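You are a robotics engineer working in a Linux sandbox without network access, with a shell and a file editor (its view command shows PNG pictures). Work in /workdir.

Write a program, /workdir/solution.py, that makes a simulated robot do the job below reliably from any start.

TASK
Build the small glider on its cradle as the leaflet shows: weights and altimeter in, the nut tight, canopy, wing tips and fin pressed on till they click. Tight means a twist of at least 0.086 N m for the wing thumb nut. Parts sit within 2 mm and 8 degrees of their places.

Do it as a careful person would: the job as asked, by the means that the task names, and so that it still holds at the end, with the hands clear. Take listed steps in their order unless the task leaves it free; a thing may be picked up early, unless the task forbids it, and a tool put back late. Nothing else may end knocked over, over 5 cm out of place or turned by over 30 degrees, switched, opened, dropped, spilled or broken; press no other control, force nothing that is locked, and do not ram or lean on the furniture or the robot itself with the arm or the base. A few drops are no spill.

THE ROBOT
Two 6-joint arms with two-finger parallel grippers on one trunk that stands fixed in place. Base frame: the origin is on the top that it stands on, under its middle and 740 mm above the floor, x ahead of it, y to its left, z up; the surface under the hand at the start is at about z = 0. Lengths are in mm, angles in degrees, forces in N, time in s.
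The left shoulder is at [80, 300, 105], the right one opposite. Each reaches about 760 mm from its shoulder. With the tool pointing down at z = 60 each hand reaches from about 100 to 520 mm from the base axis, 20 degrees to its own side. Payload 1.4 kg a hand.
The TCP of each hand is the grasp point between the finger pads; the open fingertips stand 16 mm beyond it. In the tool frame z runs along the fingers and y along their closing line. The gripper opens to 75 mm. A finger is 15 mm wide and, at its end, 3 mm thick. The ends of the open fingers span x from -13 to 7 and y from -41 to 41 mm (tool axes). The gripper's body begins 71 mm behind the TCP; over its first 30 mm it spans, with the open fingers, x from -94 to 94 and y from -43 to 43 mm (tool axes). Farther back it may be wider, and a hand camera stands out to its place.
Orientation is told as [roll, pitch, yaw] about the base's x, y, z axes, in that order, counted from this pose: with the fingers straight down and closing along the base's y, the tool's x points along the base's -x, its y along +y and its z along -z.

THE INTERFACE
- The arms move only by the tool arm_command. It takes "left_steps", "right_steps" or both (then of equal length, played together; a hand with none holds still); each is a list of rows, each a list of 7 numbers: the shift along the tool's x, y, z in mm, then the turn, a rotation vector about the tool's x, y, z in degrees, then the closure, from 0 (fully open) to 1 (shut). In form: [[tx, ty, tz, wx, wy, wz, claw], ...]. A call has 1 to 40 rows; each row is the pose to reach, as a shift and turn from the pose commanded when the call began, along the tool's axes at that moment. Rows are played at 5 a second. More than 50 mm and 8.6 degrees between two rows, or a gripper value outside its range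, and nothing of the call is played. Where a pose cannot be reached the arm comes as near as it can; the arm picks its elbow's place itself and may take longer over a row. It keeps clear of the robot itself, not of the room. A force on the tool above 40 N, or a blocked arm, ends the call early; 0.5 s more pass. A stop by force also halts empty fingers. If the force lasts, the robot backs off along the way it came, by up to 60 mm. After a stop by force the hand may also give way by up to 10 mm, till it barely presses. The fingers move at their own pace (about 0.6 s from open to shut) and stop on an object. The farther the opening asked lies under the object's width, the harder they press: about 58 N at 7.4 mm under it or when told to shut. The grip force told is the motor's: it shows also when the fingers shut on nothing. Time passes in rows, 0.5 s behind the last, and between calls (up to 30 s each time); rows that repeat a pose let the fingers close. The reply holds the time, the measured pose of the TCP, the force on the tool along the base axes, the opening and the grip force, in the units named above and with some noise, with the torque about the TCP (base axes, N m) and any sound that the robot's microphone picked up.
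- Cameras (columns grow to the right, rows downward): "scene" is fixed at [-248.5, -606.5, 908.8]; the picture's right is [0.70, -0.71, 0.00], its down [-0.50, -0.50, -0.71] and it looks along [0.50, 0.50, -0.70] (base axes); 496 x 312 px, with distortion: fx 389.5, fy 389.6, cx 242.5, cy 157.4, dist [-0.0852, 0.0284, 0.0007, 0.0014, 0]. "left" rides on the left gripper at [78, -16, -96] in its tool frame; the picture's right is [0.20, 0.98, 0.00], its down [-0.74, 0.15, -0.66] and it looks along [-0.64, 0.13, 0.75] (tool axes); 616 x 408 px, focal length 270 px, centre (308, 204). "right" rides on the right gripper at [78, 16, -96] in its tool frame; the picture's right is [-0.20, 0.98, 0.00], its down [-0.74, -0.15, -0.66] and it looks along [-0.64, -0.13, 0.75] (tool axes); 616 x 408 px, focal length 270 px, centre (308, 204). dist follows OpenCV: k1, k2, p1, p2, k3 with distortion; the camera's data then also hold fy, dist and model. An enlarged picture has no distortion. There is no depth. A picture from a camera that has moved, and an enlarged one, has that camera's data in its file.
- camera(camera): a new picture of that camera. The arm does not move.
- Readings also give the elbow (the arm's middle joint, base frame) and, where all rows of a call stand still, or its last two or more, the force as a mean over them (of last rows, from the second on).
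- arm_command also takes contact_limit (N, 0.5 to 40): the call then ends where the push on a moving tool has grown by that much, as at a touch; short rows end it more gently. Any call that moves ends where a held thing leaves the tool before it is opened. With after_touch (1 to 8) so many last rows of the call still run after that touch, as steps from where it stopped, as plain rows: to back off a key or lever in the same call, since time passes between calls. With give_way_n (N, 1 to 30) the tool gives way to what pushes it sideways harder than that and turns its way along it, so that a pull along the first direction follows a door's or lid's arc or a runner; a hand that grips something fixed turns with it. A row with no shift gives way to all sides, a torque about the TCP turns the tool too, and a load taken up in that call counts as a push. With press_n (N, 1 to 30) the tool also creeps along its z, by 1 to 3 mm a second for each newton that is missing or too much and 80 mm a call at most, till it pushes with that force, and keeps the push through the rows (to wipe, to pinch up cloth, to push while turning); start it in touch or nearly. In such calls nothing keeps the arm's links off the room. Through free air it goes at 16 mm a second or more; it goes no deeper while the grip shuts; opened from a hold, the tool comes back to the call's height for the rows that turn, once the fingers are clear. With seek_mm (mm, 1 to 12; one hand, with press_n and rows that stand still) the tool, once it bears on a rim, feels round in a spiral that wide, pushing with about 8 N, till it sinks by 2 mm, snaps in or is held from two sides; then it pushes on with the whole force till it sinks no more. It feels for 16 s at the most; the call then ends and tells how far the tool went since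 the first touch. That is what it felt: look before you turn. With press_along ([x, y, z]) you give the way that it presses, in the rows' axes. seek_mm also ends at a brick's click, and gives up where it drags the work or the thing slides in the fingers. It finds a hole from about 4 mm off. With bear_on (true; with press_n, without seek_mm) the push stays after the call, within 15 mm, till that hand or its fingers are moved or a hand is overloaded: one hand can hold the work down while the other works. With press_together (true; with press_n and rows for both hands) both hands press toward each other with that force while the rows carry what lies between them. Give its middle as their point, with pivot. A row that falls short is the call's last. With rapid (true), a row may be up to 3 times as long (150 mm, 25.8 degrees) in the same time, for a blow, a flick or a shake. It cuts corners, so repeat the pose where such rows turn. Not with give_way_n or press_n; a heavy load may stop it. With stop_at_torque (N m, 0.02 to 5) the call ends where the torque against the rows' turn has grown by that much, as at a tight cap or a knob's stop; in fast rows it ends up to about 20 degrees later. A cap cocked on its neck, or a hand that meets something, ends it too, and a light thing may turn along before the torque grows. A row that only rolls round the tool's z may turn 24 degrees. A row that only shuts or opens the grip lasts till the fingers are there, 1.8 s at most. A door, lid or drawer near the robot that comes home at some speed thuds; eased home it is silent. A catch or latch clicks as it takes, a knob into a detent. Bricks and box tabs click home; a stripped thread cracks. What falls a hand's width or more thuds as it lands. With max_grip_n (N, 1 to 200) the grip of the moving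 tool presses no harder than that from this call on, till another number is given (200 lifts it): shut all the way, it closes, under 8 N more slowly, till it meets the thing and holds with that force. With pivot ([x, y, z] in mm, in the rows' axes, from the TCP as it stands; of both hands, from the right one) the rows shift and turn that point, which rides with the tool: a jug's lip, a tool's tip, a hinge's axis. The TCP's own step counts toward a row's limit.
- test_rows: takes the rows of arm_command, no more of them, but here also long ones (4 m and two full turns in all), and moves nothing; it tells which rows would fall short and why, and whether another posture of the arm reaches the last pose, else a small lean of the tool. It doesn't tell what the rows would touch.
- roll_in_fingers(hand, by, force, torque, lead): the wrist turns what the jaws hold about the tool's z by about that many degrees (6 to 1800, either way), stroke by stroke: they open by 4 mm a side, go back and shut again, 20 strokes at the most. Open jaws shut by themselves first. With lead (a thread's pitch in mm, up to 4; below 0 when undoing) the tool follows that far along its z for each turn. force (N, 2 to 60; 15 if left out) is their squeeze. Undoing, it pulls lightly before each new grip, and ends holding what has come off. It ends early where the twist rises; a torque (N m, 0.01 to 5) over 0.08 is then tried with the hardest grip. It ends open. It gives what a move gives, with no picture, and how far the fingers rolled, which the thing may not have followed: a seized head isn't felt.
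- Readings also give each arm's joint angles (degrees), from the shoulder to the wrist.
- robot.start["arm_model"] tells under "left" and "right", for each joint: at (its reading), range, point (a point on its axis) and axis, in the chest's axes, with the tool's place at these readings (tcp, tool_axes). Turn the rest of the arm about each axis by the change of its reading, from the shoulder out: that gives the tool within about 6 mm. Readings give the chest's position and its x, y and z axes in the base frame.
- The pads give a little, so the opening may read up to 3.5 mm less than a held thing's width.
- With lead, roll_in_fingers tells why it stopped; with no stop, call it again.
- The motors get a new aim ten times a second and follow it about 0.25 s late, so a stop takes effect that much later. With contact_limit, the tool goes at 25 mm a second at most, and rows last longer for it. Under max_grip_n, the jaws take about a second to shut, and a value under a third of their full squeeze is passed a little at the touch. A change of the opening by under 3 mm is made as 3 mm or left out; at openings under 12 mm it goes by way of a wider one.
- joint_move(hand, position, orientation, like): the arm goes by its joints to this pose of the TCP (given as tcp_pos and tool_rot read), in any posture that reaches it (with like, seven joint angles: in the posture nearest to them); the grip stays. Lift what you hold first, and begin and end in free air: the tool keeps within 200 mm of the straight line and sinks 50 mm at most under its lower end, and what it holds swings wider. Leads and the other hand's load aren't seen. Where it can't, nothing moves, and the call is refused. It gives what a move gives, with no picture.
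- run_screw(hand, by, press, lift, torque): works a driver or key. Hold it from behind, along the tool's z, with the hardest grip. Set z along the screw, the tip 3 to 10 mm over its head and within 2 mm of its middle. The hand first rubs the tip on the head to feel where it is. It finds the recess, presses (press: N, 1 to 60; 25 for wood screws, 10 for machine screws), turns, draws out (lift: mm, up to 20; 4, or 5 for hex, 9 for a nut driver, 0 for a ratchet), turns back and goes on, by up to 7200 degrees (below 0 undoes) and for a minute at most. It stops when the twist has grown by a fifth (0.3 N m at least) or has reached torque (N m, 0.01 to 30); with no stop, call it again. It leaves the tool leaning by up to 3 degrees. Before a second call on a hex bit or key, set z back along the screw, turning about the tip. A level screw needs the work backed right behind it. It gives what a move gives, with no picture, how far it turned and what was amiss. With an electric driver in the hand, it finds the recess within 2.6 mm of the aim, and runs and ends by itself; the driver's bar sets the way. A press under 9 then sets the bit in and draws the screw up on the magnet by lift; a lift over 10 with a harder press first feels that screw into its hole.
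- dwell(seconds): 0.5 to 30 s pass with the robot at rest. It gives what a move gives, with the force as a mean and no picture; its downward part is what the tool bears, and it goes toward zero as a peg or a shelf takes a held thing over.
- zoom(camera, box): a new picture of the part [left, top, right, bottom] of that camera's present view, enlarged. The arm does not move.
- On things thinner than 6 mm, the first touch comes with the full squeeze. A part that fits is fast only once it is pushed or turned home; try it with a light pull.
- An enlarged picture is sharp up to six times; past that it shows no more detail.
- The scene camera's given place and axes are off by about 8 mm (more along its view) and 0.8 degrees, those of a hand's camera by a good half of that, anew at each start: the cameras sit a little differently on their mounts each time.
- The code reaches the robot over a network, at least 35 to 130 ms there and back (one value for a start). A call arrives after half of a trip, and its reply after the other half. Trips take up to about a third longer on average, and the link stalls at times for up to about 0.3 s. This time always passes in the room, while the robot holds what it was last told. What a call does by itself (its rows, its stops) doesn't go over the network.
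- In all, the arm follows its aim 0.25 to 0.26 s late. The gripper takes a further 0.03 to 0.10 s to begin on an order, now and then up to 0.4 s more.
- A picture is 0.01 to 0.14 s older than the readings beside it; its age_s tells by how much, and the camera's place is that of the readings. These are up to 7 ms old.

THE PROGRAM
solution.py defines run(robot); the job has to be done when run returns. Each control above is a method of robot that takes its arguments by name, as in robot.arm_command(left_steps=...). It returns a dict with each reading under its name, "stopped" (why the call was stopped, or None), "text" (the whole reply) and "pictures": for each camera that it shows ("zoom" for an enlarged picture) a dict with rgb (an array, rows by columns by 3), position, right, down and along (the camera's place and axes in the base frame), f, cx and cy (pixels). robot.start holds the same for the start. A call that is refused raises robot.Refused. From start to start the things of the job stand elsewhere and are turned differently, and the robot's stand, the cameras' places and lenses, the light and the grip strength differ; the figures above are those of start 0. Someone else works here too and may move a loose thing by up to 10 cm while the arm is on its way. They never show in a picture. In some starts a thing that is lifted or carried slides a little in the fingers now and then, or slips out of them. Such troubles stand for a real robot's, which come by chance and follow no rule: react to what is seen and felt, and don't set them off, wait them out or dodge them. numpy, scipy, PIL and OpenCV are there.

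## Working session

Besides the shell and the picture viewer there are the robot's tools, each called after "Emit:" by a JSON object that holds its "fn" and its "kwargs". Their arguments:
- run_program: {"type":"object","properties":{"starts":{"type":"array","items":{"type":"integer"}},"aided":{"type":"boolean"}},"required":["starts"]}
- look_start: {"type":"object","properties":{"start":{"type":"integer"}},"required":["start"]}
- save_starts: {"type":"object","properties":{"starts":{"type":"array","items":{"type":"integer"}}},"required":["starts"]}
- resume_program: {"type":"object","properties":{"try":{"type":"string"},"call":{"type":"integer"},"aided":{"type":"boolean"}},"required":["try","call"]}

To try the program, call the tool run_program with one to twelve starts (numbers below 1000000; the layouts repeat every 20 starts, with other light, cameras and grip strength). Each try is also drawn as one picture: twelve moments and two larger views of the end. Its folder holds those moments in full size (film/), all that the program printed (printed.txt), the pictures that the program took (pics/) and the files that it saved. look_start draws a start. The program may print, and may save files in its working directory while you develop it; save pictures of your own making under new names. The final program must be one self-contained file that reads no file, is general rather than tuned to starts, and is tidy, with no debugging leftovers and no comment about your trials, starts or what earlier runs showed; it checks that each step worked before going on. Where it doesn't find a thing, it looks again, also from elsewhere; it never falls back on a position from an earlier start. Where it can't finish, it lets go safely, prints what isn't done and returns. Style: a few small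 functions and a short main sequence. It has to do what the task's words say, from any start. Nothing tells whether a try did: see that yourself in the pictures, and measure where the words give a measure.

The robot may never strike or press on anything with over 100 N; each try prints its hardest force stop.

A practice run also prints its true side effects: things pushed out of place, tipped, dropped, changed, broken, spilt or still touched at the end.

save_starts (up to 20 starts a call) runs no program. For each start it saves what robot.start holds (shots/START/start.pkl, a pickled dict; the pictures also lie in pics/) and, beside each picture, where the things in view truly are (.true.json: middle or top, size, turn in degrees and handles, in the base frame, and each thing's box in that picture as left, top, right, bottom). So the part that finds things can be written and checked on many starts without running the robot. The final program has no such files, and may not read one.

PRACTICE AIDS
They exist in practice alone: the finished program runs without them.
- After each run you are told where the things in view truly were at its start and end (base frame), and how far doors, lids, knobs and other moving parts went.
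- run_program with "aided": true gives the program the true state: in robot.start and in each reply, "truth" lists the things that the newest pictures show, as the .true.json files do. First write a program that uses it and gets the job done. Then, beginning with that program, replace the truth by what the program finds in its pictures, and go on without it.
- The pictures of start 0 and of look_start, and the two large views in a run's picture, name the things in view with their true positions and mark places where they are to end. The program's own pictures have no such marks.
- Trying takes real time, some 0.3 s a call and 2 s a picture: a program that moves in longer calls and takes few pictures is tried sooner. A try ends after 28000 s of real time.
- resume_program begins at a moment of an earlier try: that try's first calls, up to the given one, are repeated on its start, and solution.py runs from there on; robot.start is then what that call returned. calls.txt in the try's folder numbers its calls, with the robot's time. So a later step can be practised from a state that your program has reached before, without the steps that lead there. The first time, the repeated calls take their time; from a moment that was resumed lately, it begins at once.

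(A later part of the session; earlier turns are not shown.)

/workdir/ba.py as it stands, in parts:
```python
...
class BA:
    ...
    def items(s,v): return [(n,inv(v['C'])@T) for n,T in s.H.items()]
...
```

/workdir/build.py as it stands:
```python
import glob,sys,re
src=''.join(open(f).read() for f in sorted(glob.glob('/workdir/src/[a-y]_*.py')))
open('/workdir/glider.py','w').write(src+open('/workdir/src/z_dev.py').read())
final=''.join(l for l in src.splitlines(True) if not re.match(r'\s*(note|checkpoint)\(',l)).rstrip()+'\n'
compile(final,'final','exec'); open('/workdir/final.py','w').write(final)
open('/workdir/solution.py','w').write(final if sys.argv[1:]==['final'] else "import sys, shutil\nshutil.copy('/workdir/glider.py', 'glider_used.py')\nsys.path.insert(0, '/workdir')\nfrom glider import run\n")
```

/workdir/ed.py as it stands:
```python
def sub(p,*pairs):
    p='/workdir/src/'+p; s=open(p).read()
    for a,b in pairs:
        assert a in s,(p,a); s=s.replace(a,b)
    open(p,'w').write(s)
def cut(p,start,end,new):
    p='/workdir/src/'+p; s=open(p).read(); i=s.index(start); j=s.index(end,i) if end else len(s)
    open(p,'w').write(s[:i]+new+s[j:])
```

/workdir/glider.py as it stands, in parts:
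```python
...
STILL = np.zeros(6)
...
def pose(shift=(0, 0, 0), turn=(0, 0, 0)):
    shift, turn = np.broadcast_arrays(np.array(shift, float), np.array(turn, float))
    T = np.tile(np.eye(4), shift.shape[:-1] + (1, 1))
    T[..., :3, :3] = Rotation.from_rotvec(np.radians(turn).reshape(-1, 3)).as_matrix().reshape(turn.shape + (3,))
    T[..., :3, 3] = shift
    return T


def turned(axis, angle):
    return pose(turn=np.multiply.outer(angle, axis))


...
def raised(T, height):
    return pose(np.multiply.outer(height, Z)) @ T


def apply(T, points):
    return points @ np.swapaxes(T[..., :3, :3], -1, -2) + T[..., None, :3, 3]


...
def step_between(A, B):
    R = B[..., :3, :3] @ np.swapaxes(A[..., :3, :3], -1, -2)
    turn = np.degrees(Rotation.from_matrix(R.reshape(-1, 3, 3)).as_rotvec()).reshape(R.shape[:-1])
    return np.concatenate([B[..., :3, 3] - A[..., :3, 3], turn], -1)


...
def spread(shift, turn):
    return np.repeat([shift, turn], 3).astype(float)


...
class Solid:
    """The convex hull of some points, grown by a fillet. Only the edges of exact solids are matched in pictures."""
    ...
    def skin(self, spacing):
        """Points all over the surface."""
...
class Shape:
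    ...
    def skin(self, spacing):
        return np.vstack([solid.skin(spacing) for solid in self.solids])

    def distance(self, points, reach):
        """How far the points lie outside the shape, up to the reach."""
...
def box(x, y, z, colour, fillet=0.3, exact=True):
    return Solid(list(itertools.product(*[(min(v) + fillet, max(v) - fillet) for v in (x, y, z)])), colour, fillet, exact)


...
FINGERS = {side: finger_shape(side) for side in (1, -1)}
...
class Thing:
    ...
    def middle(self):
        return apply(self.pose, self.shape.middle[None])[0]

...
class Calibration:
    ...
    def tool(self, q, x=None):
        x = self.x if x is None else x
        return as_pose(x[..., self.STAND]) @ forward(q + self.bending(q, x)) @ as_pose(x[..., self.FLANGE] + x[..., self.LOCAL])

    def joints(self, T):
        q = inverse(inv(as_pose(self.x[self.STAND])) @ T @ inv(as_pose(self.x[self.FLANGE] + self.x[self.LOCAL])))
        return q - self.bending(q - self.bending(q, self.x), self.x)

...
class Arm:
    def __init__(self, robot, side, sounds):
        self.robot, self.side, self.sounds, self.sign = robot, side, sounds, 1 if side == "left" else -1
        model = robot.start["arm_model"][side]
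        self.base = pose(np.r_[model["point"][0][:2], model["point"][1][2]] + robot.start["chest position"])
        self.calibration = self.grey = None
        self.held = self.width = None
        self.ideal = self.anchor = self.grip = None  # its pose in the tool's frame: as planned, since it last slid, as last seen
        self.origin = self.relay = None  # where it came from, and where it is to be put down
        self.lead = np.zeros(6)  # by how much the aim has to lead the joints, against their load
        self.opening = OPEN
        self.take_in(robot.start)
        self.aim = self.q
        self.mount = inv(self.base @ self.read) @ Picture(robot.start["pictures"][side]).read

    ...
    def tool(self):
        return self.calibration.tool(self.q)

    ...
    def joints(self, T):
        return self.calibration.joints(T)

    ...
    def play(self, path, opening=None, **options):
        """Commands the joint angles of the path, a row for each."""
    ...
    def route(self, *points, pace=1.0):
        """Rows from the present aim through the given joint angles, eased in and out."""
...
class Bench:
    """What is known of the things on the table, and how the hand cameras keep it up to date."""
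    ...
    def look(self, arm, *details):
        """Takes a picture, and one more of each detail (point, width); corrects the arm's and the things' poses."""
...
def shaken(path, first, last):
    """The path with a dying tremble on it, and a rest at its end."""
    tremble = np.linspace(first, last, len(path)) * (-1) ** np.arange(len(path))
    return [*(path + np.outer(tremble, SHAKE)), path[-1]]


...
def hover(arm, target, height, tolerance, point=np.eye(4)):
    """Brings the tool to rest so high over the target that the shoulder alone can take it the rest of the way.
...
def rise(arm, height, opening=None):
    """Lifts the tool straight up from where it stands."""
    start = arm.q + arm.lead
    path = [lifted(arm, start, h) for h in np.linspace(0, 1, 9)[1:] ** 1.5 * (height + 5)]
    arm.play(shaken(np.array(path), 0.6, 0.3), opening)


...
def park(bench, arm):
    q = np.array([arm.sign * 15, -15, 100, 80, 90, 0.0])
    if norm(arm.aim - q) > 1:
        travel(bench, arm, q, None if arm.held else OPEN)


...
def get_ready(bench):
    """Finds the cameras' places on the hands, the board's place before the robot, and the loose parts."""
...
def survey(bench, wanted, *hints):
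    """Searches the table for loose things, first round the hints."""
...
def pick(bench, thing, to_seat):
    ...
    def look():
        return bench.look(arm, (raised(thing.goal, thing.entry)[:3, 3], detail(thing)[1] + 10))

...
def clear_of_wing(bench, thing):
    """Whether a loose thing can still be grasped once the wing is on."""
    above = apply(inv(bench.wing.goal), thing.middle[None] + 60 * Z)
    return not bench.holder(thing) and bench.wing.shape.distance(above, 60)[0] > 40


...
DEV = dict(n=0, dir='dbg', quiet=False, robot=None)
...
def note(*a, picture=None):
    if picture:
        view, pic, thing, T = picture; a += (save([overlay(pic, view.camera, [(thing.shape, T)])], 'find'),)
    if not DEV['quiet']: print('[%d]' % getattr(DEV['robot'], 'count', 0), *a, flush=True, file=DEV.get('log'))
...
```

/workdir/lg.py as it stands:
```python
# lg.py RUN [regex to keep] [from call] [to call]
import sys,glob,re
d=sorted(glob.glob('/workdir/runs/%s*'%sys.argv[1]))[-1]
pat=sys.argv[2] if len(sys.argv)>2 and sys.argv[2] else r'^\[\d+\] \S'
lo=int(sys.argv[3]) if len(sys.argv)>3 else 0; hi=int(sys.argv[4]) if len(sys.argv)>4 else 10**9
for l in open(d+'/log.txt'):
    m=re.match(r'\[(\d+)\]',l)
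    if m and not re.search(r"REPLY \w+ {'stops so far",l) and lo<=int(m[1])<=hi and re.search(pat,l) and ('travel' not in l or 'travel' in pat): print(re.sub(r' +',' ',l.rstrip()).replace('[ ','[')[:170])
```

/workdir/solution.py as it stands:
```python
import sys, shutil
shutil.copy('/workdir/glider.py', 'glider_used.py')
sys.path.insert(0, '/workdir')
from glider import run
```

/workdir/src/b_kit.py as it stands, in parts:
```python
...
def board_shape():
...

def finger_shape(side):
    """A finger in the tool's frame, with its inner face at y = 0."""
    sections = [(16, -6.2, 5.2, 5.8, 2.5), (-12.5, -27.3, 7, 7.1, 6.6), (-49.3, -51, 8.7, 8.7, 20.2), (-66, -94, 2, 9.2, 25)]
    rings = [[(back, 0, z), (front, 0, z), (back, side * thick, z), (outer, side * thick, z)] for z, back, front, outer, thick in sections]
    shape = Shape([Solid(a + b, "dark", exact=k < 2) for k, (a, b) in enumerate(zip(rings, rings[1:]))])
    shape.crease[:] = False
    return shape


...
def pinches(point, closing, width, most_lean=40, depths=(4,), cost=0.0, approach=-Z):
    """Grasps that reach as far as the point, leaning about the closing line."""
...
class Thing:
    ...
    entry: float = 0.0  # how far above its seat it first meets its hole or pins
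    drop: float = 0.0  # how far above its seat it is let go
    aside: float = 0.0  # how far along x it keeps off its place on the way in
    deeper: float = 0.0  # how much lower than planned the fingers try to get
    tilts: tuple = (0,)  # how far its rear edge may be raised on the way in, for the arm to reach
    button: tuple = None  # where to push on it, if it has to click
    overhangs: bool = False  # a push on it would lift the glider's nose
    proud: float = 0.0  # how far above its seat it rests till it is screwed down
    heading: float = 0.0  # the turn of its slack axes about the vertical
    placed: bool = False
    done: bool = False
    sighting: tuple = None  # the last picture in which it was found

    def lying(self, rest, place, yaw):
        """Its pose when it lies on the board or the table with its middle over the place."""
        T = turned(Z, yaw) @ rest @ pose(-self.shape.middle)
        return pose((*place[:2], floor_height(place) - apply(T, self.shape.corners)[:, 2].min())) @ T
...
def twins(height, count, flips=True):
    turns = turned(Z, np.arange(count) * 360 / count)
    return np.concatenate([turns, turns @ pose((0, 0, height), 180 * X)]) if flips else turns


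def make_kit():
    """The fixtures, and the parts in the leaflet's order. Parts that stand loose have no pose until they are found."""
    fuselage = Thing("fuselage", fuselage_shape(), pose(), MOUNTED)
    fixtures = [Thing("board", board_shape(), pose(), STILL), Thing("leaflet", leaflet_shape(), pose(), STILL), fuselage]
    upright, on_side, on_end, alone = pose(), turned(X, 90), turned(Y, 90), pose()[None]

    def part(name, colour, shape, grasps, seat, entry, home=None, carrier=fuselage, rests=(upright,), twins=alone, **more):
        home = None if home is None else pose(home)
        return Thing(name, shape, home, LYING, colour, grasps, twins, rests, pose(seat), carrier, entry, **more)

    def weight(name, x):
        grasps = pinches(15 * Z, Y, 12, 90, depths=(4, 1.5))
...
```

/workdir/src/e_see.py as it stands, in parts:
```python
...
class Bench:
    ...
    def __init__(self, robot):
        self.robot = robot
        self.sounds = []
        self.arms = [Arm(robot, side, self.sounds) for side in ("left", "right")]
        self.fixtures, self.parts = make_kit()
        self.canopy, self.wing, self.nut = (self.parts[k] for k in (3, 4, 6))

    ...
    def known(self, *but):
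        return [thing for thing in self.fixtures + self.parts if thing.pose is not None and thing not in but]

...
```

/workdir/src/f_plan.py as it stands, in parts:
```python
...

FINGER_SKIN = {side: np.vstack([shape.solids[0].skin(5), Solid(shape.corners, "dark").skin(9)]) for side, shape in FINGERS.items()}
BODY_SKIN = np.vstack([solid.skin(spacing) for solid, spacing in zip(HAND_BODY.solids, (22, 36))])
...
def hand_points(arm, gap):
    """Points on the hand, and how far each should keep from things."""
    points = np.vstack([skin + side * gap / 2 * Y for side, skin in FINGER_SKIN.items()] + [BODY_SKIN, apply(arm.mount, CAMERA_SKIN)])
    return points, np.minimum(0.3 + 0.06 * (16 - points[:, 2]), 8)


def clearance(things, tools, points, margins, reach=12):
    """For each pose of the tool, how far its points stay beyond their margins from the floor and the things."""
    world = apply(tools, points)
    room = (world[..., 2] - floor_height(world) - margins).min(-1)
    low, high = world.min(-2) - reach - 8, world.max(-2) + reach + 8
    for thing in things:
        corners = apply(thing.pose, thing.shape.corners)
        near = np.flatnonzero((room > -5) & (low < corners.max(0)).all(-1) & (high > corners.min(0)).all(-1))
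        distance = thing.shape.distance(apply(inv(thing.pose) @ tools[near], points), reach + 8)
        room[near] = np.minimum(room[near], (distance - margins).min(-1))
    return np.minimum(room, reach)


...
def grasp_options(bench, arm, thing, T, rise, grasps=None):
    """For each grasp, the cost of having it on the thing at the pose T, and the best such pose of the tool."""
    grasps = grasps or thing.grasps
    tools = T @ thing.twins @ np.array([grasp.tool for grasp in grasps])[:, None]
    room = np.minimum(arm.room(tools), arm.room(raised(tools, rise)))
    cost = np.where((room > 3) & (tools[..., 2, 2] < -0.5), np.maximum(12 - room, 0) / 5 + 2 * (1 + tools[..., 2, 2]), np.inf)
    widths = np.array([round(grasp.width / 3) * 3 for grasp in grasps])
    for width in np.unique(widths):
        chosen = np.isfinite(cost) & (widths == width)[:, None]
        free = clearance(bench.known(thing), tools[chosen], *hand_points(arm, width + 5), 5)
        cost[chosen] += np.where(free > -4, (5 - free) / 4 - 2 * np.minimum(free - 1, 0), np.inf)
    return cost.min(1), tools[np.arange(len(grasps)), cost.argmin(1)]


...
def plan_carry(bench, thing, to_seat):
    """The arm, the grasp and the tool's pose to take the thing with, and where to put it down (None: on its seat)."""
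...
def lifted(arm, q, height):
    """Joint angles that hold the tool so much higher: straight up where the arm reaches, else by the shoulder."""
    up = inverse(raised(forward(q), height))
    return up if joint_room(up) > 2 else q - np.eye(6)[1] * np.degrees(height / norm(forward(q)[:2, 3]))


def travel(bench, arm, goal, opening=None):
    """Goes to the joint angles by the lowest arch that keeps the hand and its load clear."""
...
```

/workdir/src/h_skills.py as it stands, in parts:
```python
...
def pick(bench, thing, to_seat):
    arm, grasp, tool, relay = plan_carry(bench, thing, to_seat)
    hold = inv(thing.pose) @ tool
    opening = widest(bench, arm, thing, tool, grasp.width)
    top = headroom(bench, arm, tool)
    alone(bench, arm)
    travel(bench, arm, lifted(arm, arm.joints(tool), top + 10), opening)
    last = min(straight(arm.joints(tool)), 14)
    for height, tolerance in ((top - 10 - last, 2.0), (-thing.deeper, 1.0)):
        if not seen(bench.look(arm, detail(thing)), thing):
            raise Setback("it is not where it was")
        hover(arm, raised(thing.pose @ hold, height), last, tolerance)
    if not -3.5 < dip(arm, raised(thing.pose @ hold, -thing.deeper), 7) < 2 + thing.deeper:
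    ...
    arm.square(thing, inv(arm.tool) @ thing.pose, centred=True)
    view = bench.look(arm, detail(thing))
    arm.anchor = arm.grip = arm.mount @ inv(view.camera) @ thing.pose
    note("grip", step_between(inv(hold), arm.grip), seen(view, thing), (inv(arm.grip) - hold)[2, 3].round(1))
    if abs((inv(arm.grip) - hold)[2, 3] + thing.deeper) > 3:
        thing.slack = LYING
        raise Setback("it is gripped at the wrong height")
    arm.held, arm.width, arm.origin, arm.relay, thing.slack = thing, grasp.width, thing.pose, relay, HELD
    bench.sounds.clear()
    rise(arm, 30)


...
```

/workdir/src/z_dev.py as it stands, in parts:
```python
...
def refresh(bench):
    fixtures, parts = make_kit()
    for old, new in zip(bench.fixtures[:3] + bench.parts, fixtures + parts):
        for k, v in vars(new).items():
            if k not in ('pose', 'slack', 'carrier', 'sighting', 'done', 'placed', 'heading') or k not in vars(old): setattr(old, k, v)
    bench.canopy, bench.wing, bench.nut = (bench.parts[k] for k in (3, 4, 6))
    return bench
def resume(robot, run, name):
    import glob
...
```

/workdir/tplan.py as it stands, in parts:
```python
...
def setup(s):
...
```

```bash
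cd /workdir; cat > t.py <<'E'
from tplan import *
DEV['quiet']=True
for s in (5,13,17):
    b,F=setup(s); n=b.nut
    print(s,F,n.middle.round(0),clear_of_wing(b,n),[ (p.name,p.middle.round(0)) for p in b.parts[:4] if p.pose is not None])
    for p in b.parts[:4]: p.pose=p.goal
    for a in b.arms:
        c,T=grasp_options(b,a,n,n.pose,30); print(a.side,a.stand, np.round(c[np.argsort(c)[:5]],1),[round(np.degrees(np.arccos(abs(n.grasps[k].tool[2,2])))) for k in np.argsort(c)[:5]])
E
python t.py; ls shots/5/pics
```

```text
5 [413.   0.   0.] [130.  43.  15.] True [('front weight', array([-173.,  124.,   22.])), ('altimeter', array([-17.,  64.,  22.])), ('canopy', array([-140.,  189.,   19.]))]
left [-352.9  300.1  104.9] [inf inf inf inf inf] [45, 40, 35, 30, 25]
right [-352.9 -299.9  104.9] [inf inf inf inf inf] [45, 40, 35, 30, 25]
13 [ 363. -100.    0.] [-43. -82.  15.] False [('canopy', array([-143.,  276.,   19.]))]
left [-303.1  400.   105. ] [inf inf inf inf inf] [45, 40, 35, 30, 25]
right [-303.1 -200.   105. ] [0.6 0.6 0.6 0.6 0.6] [5, 5, 0, 0, 5]
17 [413.   0.   0.] [-32. -77.  15.] False [('front weight', array([-128.,  312.,   22.])), ('rear weight', array([-191.,  218.,   22.])), ('altimeter', array([-23.,  96.,  22.])), ('canopy', array([-85., 180.,  19.]))]
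left [-352.9  300.   105.1] [0.6 0.6 0.6 0.6 0.6] [10, 10, 15, 15, 15]
right [-352.9 -300.   105.1] [0.6 0.6 0.6 0.6 0.6] [5, 5, 0, 0, 5]
000_left.json
000_left.png
000_left.true.json
000_right.json
000_right.png
000_right.true.json
000_scene.json
000_scene.png
000_scene.true.json
```

View /workdir/shots/5/pics/000_scene.png

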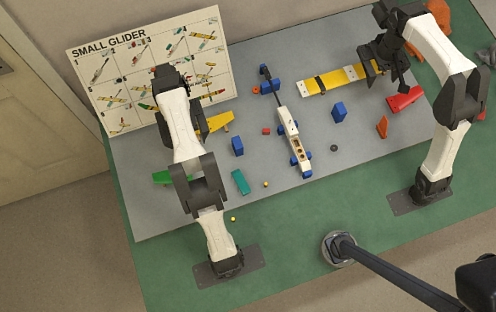

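```bash
cd /workdir; cat > exp.py <<'E'
def _run(robot):
    global survey, FINGER_SKIN
    bench = Bench(robot); keep = survey; survey = lambda *a: None
    get_ready(bench); survey = keep
    arm = bench.arms[0]
    slim = {side: np.vstack([solid.skin(2) for solid in shape.solids]) for side, shape in FINGERS.items()}
    fat = {side: Solid(shape.corners, 'dark').skin(2) for side, shape in FINGERS.items()}
    blk = Thing('b', Shape([box((-59.9, -20.2), (152.1, 175.7), (9, 74), 'blue')]), pose())
    def report(tag):
        out = []
        for sk in (slim, fat):
            p = np.vstack([s + side * arm.gap / 2 * Y for side, s in sk.items()])
            out.append(blk.shape.distance(apply(arm.tool, p), 40).min())
        note(tag, 'slim %.1f hull %.1f' % tuple(out), arm.force, arm.tool[:3, 3].round(1))
    if robot.start['chest position'] is not None and os.getcwd().endswith('5'):
        FINGER_SKIN = {side: np.vstack([solid.skin(spacing) for solid, spacing in zip(shape.solids, (5, 11, 16))]) for side, shape in FINGERS.items()}
    # tool x along -X: the back of the finger points to +X; block face at x=-59.9
    for name, yaw, face in (('back', 0, lambda d: (-59.9 - d, 164)), ('side', 90, lambda d: (-59.9 - d, 164))):
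        for depth in (15, 28, 45, 58):
            R = turned(Z, yaw) @ turned(Y, 180)
            z = 16 - depth
            reach = (6.2 + depth * 1.07) if name == 'back' else 2.5 + depth * 0.274
            least = -np.interp(-z, [-16, 12.5, 49.3], [-6.2, -27.3, -51]) if name == 'back' else np.interp(-z, [-16, 12.5, 49.3], [2.5, 6.6, 20.2])
            T = lambda d: pose((*face(d), 74 - depth + 16)) @ R
            if depth == 15: travel(bench, arm, lifted(arm, arm.joints(T(reach + 25)), 40), 0); bench.look(arm)
            hover(arm, T(reach + 14), 0, 2); bench.look(arm); report('%s %d start' % (name, depth))
            for d in np.linspace(reach + 14, least - 12, 5)[1:]:
                arm.play(shaken(np.linspace(arm.aim, arm.joints(T(d)) + arm.lead, 7)[1:], 0.8, 0.3)); report('   %.1f' % d)
            arm.play(arm.route(arm.joints(T(reach + 30))))
        rise(arm, 70)
    park(bench, arm)
    FINGER_SKIN = {side: np.vstack([solid.skin(spacing) for solid, spacing in zip(shape.solids, (5, 11, 16))]) for side, shape in FINGERS.items()}
    survey(bench, [bench.nut], (130, 43))
    try:
        pick(bench, bench.nut, True)
    except Setback as e: note('SETBACK', e)
E
python build.py
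```

```text
(no output)
```

Emit:
{"fn": "run_program", "kwargs": {"starts": [25]}}

```text
start 25: the program ran to its end; ended at 199 s after 120 calls; force stops 0; side effects: rig board is still touched; rig nut is still touched; picture: runs/040_start25/film.png
truly, at the start (base frame, mm): altimeter middle [396.0, 64.0, 22.0], turned 160.0 degrees; yellow wing middle [493.0, -265.0, 29.0], turned -90.0 degrees; black wing washer middle [278.0, -110.0, 22.0], turned -90.0 degrees; tailplane middle [473.0, 220.0, 25.0], turned -90.0 degrees; teal canopy middle [273.0, 189.0, 20.0], turned 98.0 degrees; wing thumb nut middle [543.0, 43.0, 16.0], turned 171.0 degrees; green wing tip middle [348.0, 372.0, 38.0], turned -90.0 degrees; red wing tip middle [348.0, -387.0, 38.0], turned -90.0 degrees; orange fin middle [281.0, -270.0, 53.0], turned -90.0 degrees; small glider leaflet middle [639.0, 315.0, 142.0], turned -90.0 degrees; glider rigging board middle [473.0, 30.0, 37.0], turned -90.0 degrees; white fuselage middle [413.0, 0.0, 65.0], turned -90.0 degrees; red terry cloth middle [327.0, -597.0, 20.0], its own corners [[317.0, -571.0, 3.0], [431.0, -572.0, 3.0], [440.0, -600.0, 3.0], [245.0, -530.0, 3.0]], 26% lying open; orange t-shirt middle [572.0, -590.0, 35.0], its own corners (two of the hem, then the upper outer ends) [[491.0, -585.0, 2.0], [567.0, -567.0, 1.0], [588.0, -688.0, 1.0], [511.0, -517.0, 3.0]], the middle of its top edge [664.0, -643.0, 2.0], 17% lying open
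truly, at the end (base frame, mm): altimeter middle [396.0, 64.0, 22.0], turned 160.0 degrees; yellow wing middle [493.0, -265.0, 29.0], turned -90.0 degrees; black wing washer middle [278.0, -110.0, 22.0], turned -90.0 degrees; tailplane middle [473.0, 220.0, 25.0], turned -90.0 degrees; teal canopy middle [331.0, 213.0, 20.0], turned 97.0 degrees; wing thumb nut middle [544.0, 41.0, 37.0], turned 169.0 degrees; green wing tip middle [348.0, 372.0, 38.0], turned -90.0 degrees; red wing tip middle [348.0, -387.0, 38.0], turned -90.0 degrees; orange fin middle [281.0, -270.0, 53.0], turned -90.0 degrees; glider rigging board middle [473.0, 30.0, 37.0], turned -90.0 degrees; white fuselage middle [413.0, 0.0, 65.0], turned -90.0 degrees; small glider leaflet middle [639.0, 315.0, 142.0], turned -90.0 degrees; red terry cloth middle [327.0, -597.0, 20.0], its own corners [[317.0, -571.0, 3.0], [431.0, -572.0, 3.0], [440.0, -600.0, 3.0], [245.0, -530.0, 3.0]], 26% lying open; orange t-shirt middle [572.0, -590.0, 35.0], its own corners (two of the hem, then the upper outer ends) [[491.0, -585.0, 2.0], [567.0, -567.0, 1.0], [588.0, -688.0, 1.0], [511.0, -517.0, 3.0]], the middle of its top edge [664.0, -643.0, 2.0], 17% lying open; grey sock middle [261.0, -770.0, 29.0], its own corners (two of the hem, then the upper outer ends) [[235.0, -806.0, 5.0], [290.0, -754.0, 9.0], [248.0, -735.0, 10.0], [293.0, -729.0, 10.0]], the middle of its top edge [259.0, -809.0, 35.0], 21% lying open
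real 244 s, cpu 6 s
```

```bash
cd /workdir; python lg.py 040 'slim|SETB|plan|dip|gap|grip|REPLY' | cut -c1-150
```

```text
[19] back 15 start slim 11.5 hull 7.2 [-0.7 1.4 0.1] [-98. 164.9 73.1]
[20] 28.5 slim 7.5 hull 4.0 [-0.9 0.1 -0.8] [-90.3 163. 74.6]
[21] 20.8 slim 3.0 hull 0.4 [-2. 0.7 -0.1] [-81.7 163.3 75.4]
[22] 13.0 slim 1.6 hull -0.9 [-2.8 0.3 -1. ] [-78.9 164.7 76.4]
[23] 5.3 slim 1.8 hull -0.5 [-4.4 0.1 -0.4] [-78. 164.7 77.4]
[27] back 28 start slim 15.2 hull 8.7 [-0.1 0.4 0.1] [-109.8 162.9 65. ]
[28] 41.4 slim 10.3 hull 3.9 [-0.6 1.1 -1.3] [-103.1 163.1 62. ]
[29] 32.5 slim 5.2 hull 0.4 [-1.7 0.7 0.4] [-94.8 163.8 62.4]
[30] 23.7 slim 3.2 hull -1.6 [-1.6 -0.4 1.7] [-90.6 164.8 64. ]
[31] 14.9 slim 3.0 hull -1.5 [-5.1 -0.5 3. ] [-89.5 165.1 65.5]
[35] back 45 start slim 18.5 hull 7.8 [-0.1 0.4 0.8] [-127.7 165.4 45.6]
[36] 57.7 slim 14.3 hull 3.4 [-1.1 -0.6 -0.5] [-120.2 163.5 44.6]
[37] 47.1 slim 7.2 hull -1.7 [-2.2 0.8 0.1] [-109. 162.6 45.2]
[38] 36.5 slim 5.5 hull -3.1 [-4. 0.3 0.9] [-106.6 164.6 47.2]
[39] 25.9 slim 5.0 hull -3.3 [-5.8 -0.5 2.6] [-105.7 165.3 50.4]
[43] back 58 start slim 15.9 hull 8.4 [-0.6 -0.4 1.1] [-142.3 162.9 33.8]
[44] 70.3 slim 11.1 hull 2.8 [-2.1 1.1 0.2] [-132.7 163.2 31.2]
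[45] 58.3 slim 10.5 hull -0.1 [-4.4 0.2 1.2] [-126.4 164.3 33.8]
[46] 46.3 slim 10.2 hull -1.8 [-5. 0. 3.3] [-123.4 164.7 37.1]
[47] 34.3 slim 9.2 hull -2.4 [-7.5 -0.6 3.3] [-122.6 165.7 40.7]
[55] side 15 start slim 14.9 hull 12.3 [-1.4 0.7 0.4] [-81.1 162.5 77.8]
[56] 13.6 slim 10.2 hull 7.7 [-2.1 0.2 -0.1] [-76.2 164.8 74.3]
[57] 6.6 slim 4.4 hull 2.3 [-2. 0.6 -1.6] [-69.3 164.8 74.9]
[58] -0.4 slim 0.4 hull -1.2 [-2.5 0.3 -0.9] [-64.9 165.2 74.7]
[59] -7.3 slim -0.0 hull -1.5 [-3.9 -1.2 -0.8] [-64.5 165.7 74.8]
[64] side 28 start slim 13.1 hull 10.8 [-0.2 0.9 -0.4] [-82.9 165.7 64.3]
[65] 16.8 slim 8.6 hull 6.3 [-1.8 -0.1 -1.3] [-77.2 164.1 63.5]
[66] 9.4 slim 3.5 hull 0.6 [-2. -0.3 0.1] [-69.9 163.9 64.1]
[67] 1.9 slim 0.4 hull -2.2 [-1.6 0.1 0.7] [-66.8 164.7 63.4]
[68] -5.5 slim 0.1 hull -2.5 [-3.4 -0.5 2.6] [-66.7 165.1 63.4]
[72] side 45 start slim 13.3 hull 12.4 [-0.8 0.5 0.7] [-89.4 162.3 47.8]
[73] 21.8 slim 8.3 hull 7.1 [-1.6 1. 0.5] [-83.3 163.4 45.4]
[74] 14.8 slim 2.6 hull 0.9 [-1.3 0.4 -0.9] [-75.8 164.1 45. ]
[75] 7.7 slim 1.2 hull -0.5 [-5.1 0.6 -1.2] [-74.6 165.7 45.6]
[76] 0.7 slim 0.9 hull -0.6 [-4.7 1.8 1.6] [-75.3 166.1 45.8]
[81] side 58 start slim 10.3 hull 10.1 [0.1 0.8 0.4] [-89.5 164.4 34.9]
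[82] 25.7 slim 6.9 hull 6.6 [-0.4 -0.3 0.3] [-85.5 163.4 34. ]
[83] 18.9 slim 2.0 hull 1.4 [-1.4 1. -1.3] [-79.2 163.4 33.8]
[84] 12.2 slim 1.3 hull 0.9 [-3.1 0.6 0.7] [-78.6 164.2 34.8]
[85] 5.5 slim 1.3 hull 1.0 [-3.4 0.6 2.6] [-80.1 164.6 35.2]
[96] plan nut 10.9 7.9 2.6 0.5 0.1 0
[111] dip above 13.5 [-1.3 -1.6 -13.5 0.2 1.4 -0.3] [-0.9 3.3 -0.3] [-0.53 0.2 -0.85 -0.46 1.27 -0.16]
[112] dip above 12.7 [-1.2 -1.6 -12.7 0.2 1.2 -0.4] [-3.3 3.5 2.8] [-0.52 1.85 -0.8 -0.51 1.31 -0.12]
[113] dip above 5.9 [-0.7 -2.1 -5.9 0.3 0.1 -0.1] [-2.1 3.3 2.7] [-0.74 1.89 -0.26 -0.99 0.62 -0.2 ]
[114] dip above 5.1 [-0.9 -1.9 -5.1 0.2 0.1 -0.2] [-2. 3.6 3.9] [-0.69 2.27 -0.18 -0.97 0.75 -0.1 ]
[115] dip above -1.5 [-0.7 -2.8 1.5 -0. -0.5 -0.3] [-1.1 3.6 2.9] [-0.79 2.03 -0.09 -0.98 0.68 -0.17]
[116] gap 22.6 24
[119] grip [-2.68 -0.09 -0.26 -0.03 0.06 0.06] True -1.9
```

```bash
cd /workdir; rm exp.py; cat > e.py <<'E'
from ed import *
sub('f_plan.py',('''FINGER_SKIN = {side: np.vstack([shape.solids[0].skin(5), Solid(shape.corners, "dark").skin(9)]) for side, shape in FINGERS.items()}''',
'''FINGER_SKIN = {side: np.vstack([solid.skin(spacing) for solid, spacing in zip(finger_shape(side, BULKY).solids, (5, 11, 16))])
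               for side in (1, -1)}'''),
('''    widths = np.array([round(grasp.width / 3) * 3 for grasp in grasps])
''','''    for failure in bench.failures:
        cost += 3 * np.maximum(1 - norm(step_between(tools, failure) * spread(1, 0.5), axis=-1) / 20, 0) ** 0.5
    widths = np.array([round(grasp.width / 3) * 3 for grasp in grasps])
'''))
cut('b_kit.py','def finger_shape','    rings =','''SLIM, BULKY = (-6.2, -27.3, -51, -94), (-6.2, -34, -78, -94)  # the back of a finger as cameras see it, and as things meet it


def finger_shape(side, backs=SLIM):
    """A finger in the tool's frame, with its inner face at y = 0."""
    sections = zip((16, -12.5, -49.3, -66), backs, (5.2, 7, 8.7, 2), (5.8, 7.1, 8.7, 9.2), (2.5, 6.6, 20.2, 25))
''')
sub('e_see.py',('''        self.sounds = []
''','''        self.sounds = []
        self.failures = []  # poses of the tool at which a grasp went wrong
'''))
sub('h_skills.py',('''    hold = inv(thing.pose) @ tool
    opening''','''    hold = inv(thing.pose) @ tool
    bench.failures.append(tool)
    opening'''),('''    bench.sounds.clear()
    rise(arm, 30)''','''    bench.failures.pop()
    bench.sounds.clear()
    rise(arm, 30)'''))
sub('z_dev.py',('''    bench.canopy, bench.wing, bench.nut = (bench.parts[k] for k in (3, 4, 6))
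''','''    bench.canopy, bench.wing, bench.nut = (bench.parts[k] for k in (3, 4, 6))
    if not hasattr(bench, 'failures'): bench.failures = []
'''))
E
python e.py; python build.py;  python tplan.py 0 1 2 3 5 6 7 8 > /tmp/p1.txt & python tplan.py 9 10 11 13 14 17 18 19 > /tmp/p2.txt; wait; cat /tmp/p1.txt /tmp/p2.txt
cat > t.py <<'E'
from tplan import *
DEV['quiet']=True
b,F=setup(5); n=b.nut; a=b.arms[0]
for lean in range(25,65,5):
    g=[x for x in pinches(3*Z,Y,24,65) if round(np.degrees(np.arccos(abs(x.tool[2,2]))))==lean]
    tools=(n.pose@n.twins@np.array([x.tool for x in g])[:,None]).reshape(-1,4,4)
    room=np.minimum(a.room(tools),a.room(raised(tools,30))); ok=room>3
    if ok.any():
        free=clearance(b.known(n),tools[ok],*hand_points(a,29),5); k=free.argmax(); print(lean,free[k].round(1),room[ok][k].round(1),a.joints(tools[ok][k]).round(0))
E
python t.py
```

```text
0 [363. -50.] fron:l5 rear:r0 alti:l10 cano:r0 wing:r10 wash:r10 nut:r10 gree:l5 red :r0 tail:r40 fin:r0>r30 4s
1 [ 413. -100.] fron: rear: alti:l40 cano:r20 wing:r10 wash:r10 nut:r10 gree:l10 red :r0 tail:r45 fin:r30 2s
2 [ 413. -100.] fron:r50 rear:r0 alti:l15 cano:l0>r0 wing:r10 wash:r10 nut:r15 gree:l10 red :r0 tail:r45 fin:r30 6s
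3 [ 413. -100.] fron: rear: alti:r20 cano:l25 wing:r10 wash:r10 nut:l30 gree:l10 red :r0 tail:r45 fin:r30 3s
5 [413.   0.] fron:l0 rear: alti:l10 cano:l5>l10 wing:r20 wash:l15 nut:r40 gree:l5 red :r5 tail:l10>r30 fin:r45 5s
6 [363. -50.] fron:l60 rear: alti:l25 cano:l10 wing:r10 wash:r10 nut:r10 gree:l5 red :r0 tail:r40 fin:r0>r30 6s
7 [363. -50.] fron: rear: alti:l10 cano:l10 wing:r10 wash:r10 nut:r10 gree:l5 red :r0 tail:r40 fin:r0>r30 3s
8 [413.   0.] fron: rear: alti:l10 cano:l25 wing:r20 wash:l15 nut:r10 gree:l5 red :r5 tail:l10>r30 fin:r45 2s
9 [ 413. -100.] fron: rear: alti:r10 cano:l0>r0 wing:r10 wash:r10 nut:r10 gree:l10 red :r0 tail:r45 fin:r30 2s
10 [ 413. -150.] fron:r0 rear:r0 alti:r20 cano:l25 wing:r0 wash:r5 nut: gree:l15 red :r0 tail:r35 fin:r30 2s
11 [ 413. -100.] fron: rear: alti:l30 cano:l10 wing:r10 wash:r10 nut:r10 gree:l10 red :r0 tail:r45 fin:r30 2s
13 [ 363. -100.] fron: rear: alti: cano:l10 wing:r5 wash:r5 nut:FAIL gree:l5 red :r0 tail:r30 fin:r0>r25 3s
14 [ 363. -100.] fron:r0 rear:l50 alti:l10 cano:r0 wing:r5 wash:r5 nut:r5 gree:l5 red :r0 tail:r30 fin:r0>r25 7s
17 [413.   0.] fron:l0 rear:l5 alti:l10 cano:l25>r10 wing:r20 wash:l15 nut:FAIL gree:l0 red :r0 tail:l10>r30 fin:r45 7s
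18 [363. -50.] fron:r0 rear: alti:l10 cano:l10 wing:r10 wash:r10 nut:l15 gree:l5 red :r0 tail:r40 fin:r0>r30 4s
19 [363. -50.] fron:l5 rear: alti:l50 cano:r10 wing:r10 wash:r10 nut:r10 gree:l5 red :r0 tail:r40 fin:r0>r30 4s
25 -7.1 22.4 [-28.  52.  52.  51.  93.   6.]
30 -6.1 17.1 [-24.  54.  48.  57. 113.  46.]
35 -5.4 34.0 [-23.  48.  62.  44. 114.  40.]
40 -3.4 43.2 [-22.  44.  70.  36. 118.  40.]
45 -5.2 60.9 [-23.  37.  87.  16. 111.  23.]
50 -5.3 31.7 [-17.  52.  59.  49. 137.  63.]
55 -19.5 4.8 [-15.  64.  38.  69. 145.  79.]
60 -33.5 37.2 [-15.  42.  84.  16. 141.  45.]
```

```bash
cd /workdir; cat > t.py <<'E'
from tplan import *
b,F=setup(5); n=b.nut
for p in b.parts[:6]: p.pose=p.goal
for a in b.arms:
  for lean in range(25,55,5):
    g=[x for x in pinches(3*Z,Y,24,65) if round(np.degrees(np.arccos(abs(x.tool[2,2]))))==lean]
    tools=(n.pose@n.twins@np.array([x.tool for x in g])[:,None]).reshape(-1,4,4)
    room=np.minimum(a.room(tools),a.room(raised(tools,30))); ok=room>3
    if ok.any():
        free=clearance(b.known(n),tools[ok],*hand_points(a,29),5); k=free.argmax(); 
        p,m=hand_points(a,29); w=apply(tools[ok][k],p); d=np.min([t.shape.distance(apply(inv(t.pose),w),20) for t in b.known(n)],0); j=(d-m).argmin()
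        print(a.side,lean,free[k].round(1),room[ok][k].round(1),a.joints(tools[ok][k]).round(0),tools[ok][k][:3,2].round(2),p[j].round(0),w[j].round(0),d[j].round(1))
print(plan_carry(b,n,True)[2])
E
python t.py
```

```text
left 25 -7.1 22.4 [-28.  52.  52.  51.  93.   6.] [ 0.35 -0.24 -0.91] [-13. -21. -12.] [119.  25.  46.] -5.1
left 30 -6.1 17.1 [-24.  54.  48.  57. 113.  46.] [ 0.14 -0.48 -0.87] [-24. -20.  -2.] [115.  25.  42.] -4.7
left 35 -5.4 34.0 [-23.  48.  62.  44. 114.  40.] [ 0.21 -0.54 -0.82] [-24. -20.  -2.] [116.  26.  43.] -4.0
left 40 -3.4 43.2 [-22.  44.  70.  36. 118.  40.] [ 0.23 -0.6  -0.77] [-24. -20.  -2.] [115.  28.  44.] -2.0
left 45 -5.2 60.9 [-23.  37.  87.  16. 111.  23.] [ 0.42 -0.57 -0.71] [ 110.   -7. -108.] [ 28. 171.  26.] 2.6
left 50 -5.3 31.7 [-17.  52.  59.  49. 137.  63.] [ 0.01 -0.77 -0.64] [ 10.  45. -81.] [174. 122.  71.] -17.0
right 35 -4.7 7.9 [ 32.  59.  41.  49.  71. -29.] [ 0.23  0.52 -0.82] [ -3. -30. -36.] [147.   8.  59.] -1.3
right 40 -2.9 30.9 [ 31.  51.  59.  34.  72. -23.] [ 0.31  0.56 -0.77] [ -3. -30. -36.] [142.   3.  57.] 0.5
right 45 -5.1 21.0 [ 28.  56.  50.  43.  56. -43.] [ 0.11  0.7  -0.71] [  9.  35. -49.] [88. -1. 56.] -1.8
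right 50 -5.6 54.3 [ 31.  43.  80.  10.  71. -17.] [ 0.43  0.64 -0.64] [  8. -18. -31.] [123.   1.  40.] -4.4
[0] plan nut 13.3 10.3 2.6 0.5 0.1 0
[[ -0.37  -0.87   0.31 126.04]
 [ -0.67   0.48   0.56  35.85]
 [ -0.64   0.    -0.77  27.69]
 [  0.     0.     0.     1.  ]]
```

```bash
cd /workdir; cat runs/03[6-9]*/log.txt runs/040*/log.txt | grep travel | awk '{print int($5)}' | sort -n | uniq -c | head -20; grep -h travel runs/03[6-9]*/log.txt | awk '$5<-1.5' | head; tail -3 runs/039_start81/calls.txt | cut -c1-200; awk '{print $3}' runs/039_start81/calls.txt | sort | uniq -c | head; head -5 runs/039_start81/calls.txt | cut -c1-200;  python lg.py 039_start81 'CHECKPOINT p|ready|survey' | awk '{printf "%s%s ",$1,$3}'
```

```text
      2 -17
      3 -4
      1 -1
    271 0
      2 1
      1 2
      1 3
      4 5
      1 7
      4 8
      1 12
      4 13
      5 15
[122] travel left 36 -4.6
[134] travel left 36 -4.9
[801] travel right 36 -17.9
[814] travel right 36 -17.4
[130] travel left 36 -4.9
811 1207.4 s zoom
812 1211.4 s arm_command
813 1215.2 s arm_command
    813 s
1 1.6 s arm_command
2 2.7 s joint_move
3 2.8 s camera
4 4.4 s dwell
5 4.5 s camera
[12]ready [46]survey [62]p0_0 [81]p0_1 [81]p0_2 [102]p1_0 [129]p1_1 [129]p1_2 [150]p2_0 [180]p2_1 [180]p2_2 [202]p3_0 [286]p3_1 [286]p3_2 [304]p6_0x [317]p6_1x [334]p4_0 [362]p4_1 [362]p4_2 [378]p5_0 [413]p5_1 [413]p5_2 [429]p6_0 [450]p6_1 [570]p6_2 [586]p7_0 [622]p7_1 [622]p7_2 [640]p8_0 [680]p8_1 [680]p8_2 [698]p9_0 [740]p9_1 [740]p9_2 [756]p10_0 [811]p10_1 [811]p10_2 
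```

```bash
cd /workdir; python lg.py 039_start81 'travel|look|press|insert|REPLY|seat|SETB|second|sink|dip' 756 830 | cut -c1-160; python lg.py 039_start81 'travel|look|insert|seat|SETB|second|sink|dip|press' 203 286 | cut -c1-140
```

```text
[756] seat [(np.float64(0.3), 0)]
[756] travel right 6 0.0
[758] travel left 1 0.0
[761] look #131 l trust 0.83 [-0.1 -0.1 0.1 -0. -0.1 0.1]
[762] dip above 9.1 [0.5 -0.1 -9.1 0.7 0.6 -0. ] [-0.7 1.2 1. ] [0.01 -0.06 0.49 -0.67 -0.06 0.02]
[763] dip above 0.9 [0.3 0.2 -0.9 0.2 0.1 -0. ] [-1.1 0.9 2.2] [0.01 0.91 -0.06 -0. -0.11 0.04]
[764] press 12 [-1. 1.1 13.3] [-51.6 74.83 80.16]
[767] look #132 r trust 0.97 [-2.7 -1.1 -0.4 0.5 -0.3 0.1] fin:0.98/331 grip [-0.1 -0.1 0.2 0.1 0.3 -0.1]
[774] look #133 r trust 0.97 [1.6 2. 0.1 -0.1 0.1 0.1] fin:0.96/334 grip [0. 0.1 0. -0.2 -0.1 0.1]
[783] look #134 r trust 0.97 [0. 0.9 0.7 -0.1 -0.1 -0. ] fin:0.97/338 grip [0. -0. 0. 0. 0.2 -0. ]
[789] look #135 r trust 0.95 [0.4 -1.4 -0.4 -0. 0.1 -0.1] fin:0.95/332 grip [-0. 0. -0. -0. -0.1 0.1]
[793] dip above 7.7 [0.1 -0.3 -7.7 -0.1 0.5 0.1] [2.4 1. 1.1] [-0.18 -0.17 -0.09 -0.16 -0.22 -0.06]
[794] dip above 2.1 [-0.5 0.3 -2.1 -0. 0.2 0.1] [-1.1 -0.7 0.5] [-0.08 1.13 -0.95 0.56 -0.17 0. ]
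[795] dip above -0.2 [-0.5 0.7 0.2 0.2 -0.2 0.1] [-3.7 -1.4 -1.5] [-0.09 0.8 -0.39 0.17 -0.26 -0.02]
[795] sink above 3.7 push 0.0 [-0.5 0.7 -3.7 0.2 -0.2 0.1] [-3.7 -1.4 -1.5] [-0.09 0.8 -0.39 0.17 -0.26 -0.02]
[796] sink above -0.7 push 0.0 [-1.7 1.6 0.7 0.3 0.1 0.1] [0.3 0.8 3.6] [-0.05 0.03 0.18 -0.11 -0.44 0.16]
[799] look #136 r trust 0.97 [-0.3 1.6 0.4 -0.1 -0.1 0.1] fin:0.96/329 grip [0.1 -0. 0. -0. -0.3 -0.1]
[799] insert [1.65 0.09 0.66 -0.48 -0.5 0.13]
[800] press 6 [-1. 0.1 5.8] [156.55 0.08 62.11]
[801] press 9 [-2.5 -0.4 8.3] [156.36 -0.3 60.86]
[802] press 12 [-2.7 -1.7 9.7] [155.86 0.57 59.56]
[803] REPLY arm_command {'heard': 'snap'} ['heard: snap']
[803] press 15 [-3.4 -1.3 11.7] [154.2 0.22 57.09]
[811] look #137 r trust 0.93 [0.2 -1.3 -3. -0. 0.5 -0.1]
[811] seated [0.04 0.04 0.51 0.01 0.47 0.11] True
[811] travel left 1 0.0
[812] travel right 1 0.0
[207] look #47 r trust 0.92 [-1. 1.3 -0.9 -0. 0. 0.1] canop:0.96/142 grip [-0. -0.2 -0.2 -0.1 0.1 -0.2]
[211] look #48 r trust 0.92 [0.5 -0.8 0.1 -0. 0.1 -0.1] canop:0.97/137 grip [-0. 0. -0. 0. -0. 0.]
[215] look #49 r trust 0.92 [0.2 0.2 0.3 -0. -0.1 -0.1] canop:0.93/137 grip [0. 0. 0. -0. -0. 0.]
[215] dip above 7.3 [-0.2 -0.6 -7.3 -0.8 0.6 -0.1] [1.7 0.7 0.3] [0.04 -0.27 -0.23 0.14 0.2 0.3 ]
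[216] dip above 1.3 [0.3 -0.7 -1.3 0. -0.2 0. ] [-0.2 -0.2 -0.4] [-0.08 0.74 -0.31 0.24 0.11 0.05]
[217] dip above -1.5 [0.5 -0.6 1.5 0.4 -0.5 0.1] [-0.4 -1.2 -1. ] [-0.17 0.57 -0.34 0.25 -0.01 -0.09]
[217] sink above 16.5 push 0.0 [2.5 -0.6 -16.5 0.4 -0.5 0.1] [-0.4 -1.2 -1. ] [-0.17 0.57 -0.34 0.25 -0.01 -0.09]
[218] sink above 11.4 push 0.0 [-0.5 -0.7 -11.4 0. 0.1 0. ] [-0.3 1.6 0.7] [-0.13 0.24 0.43 -0.42 -0.12 0.04]
[219] sink above 6.8 push 0.0 [0.6 -0.7 -6.8 0. -0.1 -0.1] [0. 0.4 1.5] [-0.18 0.32 0.5 -0.7 0.03 0.04]
[220] sink above 6.4 push 0.0 [0.8 -0.6 -6.4 -0.1 -0.2 -0.1] [0.4 0.7 6.3] [-0.08 0.57 1.18 -1.6 0.21 0.13]
[221] sink above 6.1 push 2.5 [1.6 -0.5 -6.1 -0.3 -0.3 -0.3] [-0.3 -0.3 3.8] [-0.03 1.11 0.76 -0.17 0.31 0.26]
[222] sink above 5.2 push 5.0 [2.8 -0.9 -5.2 -0.3 -0.5 -0.2] [0.6 -0.2 7. ] [-0.15 1.59 1.18 0.23 0.28 0.07]
[223] sink above 4.7 push 7.5 [3. -0.7 -4.7 -0.3 -0.6 -0.2] [-1.4 -1.2 9.4] [-0.09 2.11 1.75 0.5 0.24 0.08]
[226] look #50 r trust 0.84 [0.7 -0.1 1.5 0.1 -0.2 0. ] fusel:0.64/221 canop:0.93/68 grip [0.1 0. 0.1 0.1 -0. -0.1]
[226] insert [-3.07 0.87 5.93 0.39 -0.14 0.44]
[227] press 6 [0.4 0.5 7.9] [-115.51 1.18 59.17]
[228] press 9 [-0.3 0.2 9.9] [-115.52 0.52 58.81]
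[229] press 12 [-0.5 0.6 12.2] [-115.94 0.51 58.42]
[230] press 15 [0.6 -0.3 15.1] [-116.55 0.79 57.93]
[231] press 18 [1. 0.4 17.4] [-117.1 0.85 57.48]
[232] press 21 [0.8 0.3 20.8] [-117.16 0.24 56.93]
[237] look #51 r trust 0.93 [-0.6 -0.7 -1.9 0. 0.2 -0.2] canop:0.97/140 grip [-0.1 -0. -0.1 -0.1 0.2 0.1]
[237] travel left 1 0.0
[241] look #52 l trust 0.80 [-0. 0.2 -0.3 0.3 -0. -0. ] board:0.67/494 wing:0.66/131
[241] second opinion -1.0 4 [1. 1. 0.99 0.04] #53
[241] travel left 1 0.0
[245] look #54 r trust 0.93 [0.3 0.3 0.8 0.1 -0.1 0. ] canop:0.96/218 grip [-0.1 0.2 -0.2 0.2 0.3 0.1]
[249] look #55 r trust 0.92 [0.3 -0.3 -0.1 0. 0.1 -0.1] canop:0.97/138 grip [0. -0.2 0.1 -0.1 -0.3 -0. ]
[255] look #56 r trust 0.92 [-0.6 0.9 0. -0. -0.1 0.2] canop:1.00/139 grip [-0. 0. -0. 0. -0. -0.]
[264] look #57 r trust 0.92 [-0.1 0.3 0.3 -0. 0. 0. ] canop:1.00/138 grip [0. -0. 0. -0. 0. 0.]
[265] dip above 8.7 [-0.1 -0.5 -8.7 -0.8 0.9 0.1] [0.7 -0.2 0.2] [-0. -0.17 -0.26 -0.04 -0.03 -0.11]
[266] dip above 1.1 [0.2 -0.1 -1.1 0.2 -0.2 0.1] [-0.6 -0.7 -0.7] [0.02 0.67 -0.33 0.07 0.04 -0.07]
[267] dip above -2.3 [0.6 0.1 2.3 0.6 -0.7 0.1] [-0.3 -0.4 -0.8] [0.04 0.39 -0.37 0.1 0.13 -0.06]
[267] sink above 15.7 push 0.0 [2.6 0.1 -15.7 0.6 -0.7 0.1] [-0.3 -0.4 -0.8] [0.04 0.39 -0.37 0.1 0.13 -0.06]
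[268] sink above 10.0 push 0.0 [-0.1 -1.1 -10. 0.2 -0.1 -0.2] [1.9 1.1 0.6] [-0.12 -0.04 0.4 -0.55 0.01 0.05]
[269] sink above 5.3 push 0.0 [-0.7 -2.1 -5.3 -0.3 0. -0.3] [0. -0.4 -0.1] [-0.02 0.18 0.36 -0.29 0.28 0.16]
[270] sink above 1.1 push 0.0 [-0.7 -1. -1.1 -0.1 0.2 -0.1] [-0.9 -0.3 -0.3] [-0.06 0.29 -0.03 -0.03 -0.05 0.05]
[271] sink above 1.1 push 0.0 [-1.1 -0.5 -1.1 -0.1 0.2 -0.2] [-0.6 0. 0.1] [0.09 0.3 -0.05 0.02 0.04 0.29]
[272] sink above 0.6 push 2.5 [-0.8 -0.8 -0.6 -0.2 0.1 -0. ] [-1.1 -0.9 2.9] [0.08 0.77 0.39 0.55 -0.05 0.06]
[275] look #58 r trust 0.91 [0.3 -0.3 0.6 -0. -0.1 -0.1] canop:0.97/124 grip [0.2 0.2 0.2 0.1 -0.2 -0. ]
[275] insert [0.61 -0. 1.63 -0.01 -0.58 0.16]
[276] press 6 [-0.4 -1. 4.9] [-113.38 1.33 53.06]
[277] press 9 [-1. -0.4 7.8] [-113.33 0.96 52.58]
[278] press 12 [-0.7 0.4 10.9] [-113.76 0.86 52.19]
[279] press 15 [0.1 2.1 13.2] [-114.18 0.95 51.81]
[280] press 18 [-2.5 -0.3 15.4] [-115.49 0.63 50.35]
[286] look #59 r trust 0.91 [0.2 -0.6 -0.8 0.1 0.1 -0.1]
[286] seated [-0.09 -0.28 0.11 -0.13 -0.17 0.22] True
[286] travel right 4 0.0
```

```bash
cd /workdir; cat > e.py <<'E'
from ed import *
sub('f_plan.py',('''        room[near] = np.minimum(room[near], (distance - margins).min(-1))''','''        room[near] = np.minimum(room[near], (distance - margins).min(-1) + thing.leeway)'''))
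sub('b_kit.py',('''    heading: float = 0.0''','''    leeway: float = 0.0  # how much nearer than to other things the hand may come to it
    heading: float = 0.0'''),('''Thing("board", board_shape(), pose(), STILL)''','''Thing("board", board_shape(), pose(), STILL, leeway=1.2)'''))
E
python e.py; python build.py;  python tplan.py 5 8 2 6
```

```text
5 [413.   0.] fron:l0 rear: alti:l10 cano:l5>l10 wing:r20 wash:l15 nut:l40 gree:l5 red :r5 tail:l10>r30 fin:r45 4s
8 [413.   0.] fron: rear: alti:l10 cano:l20 wing:r20 wash:l15 nut:r10 gree:l5 red :r5 tail:l10>r30 fin:r45 3s
2 [ 413. -100.] fron:r50 rear:r0 alti:l15 cano:l0>r0 wing:r10 wash:r10 nut:r15 gree:l10 red :r0 tail:r45 fin:r30 6s
6 [363. -50.] fron:l60 rear: alti:l25 cano:l10 wing:r10 wash:r10 nut:r10 gree:l5 red :r0 tail:r40 fin:r0>r30 5s
```

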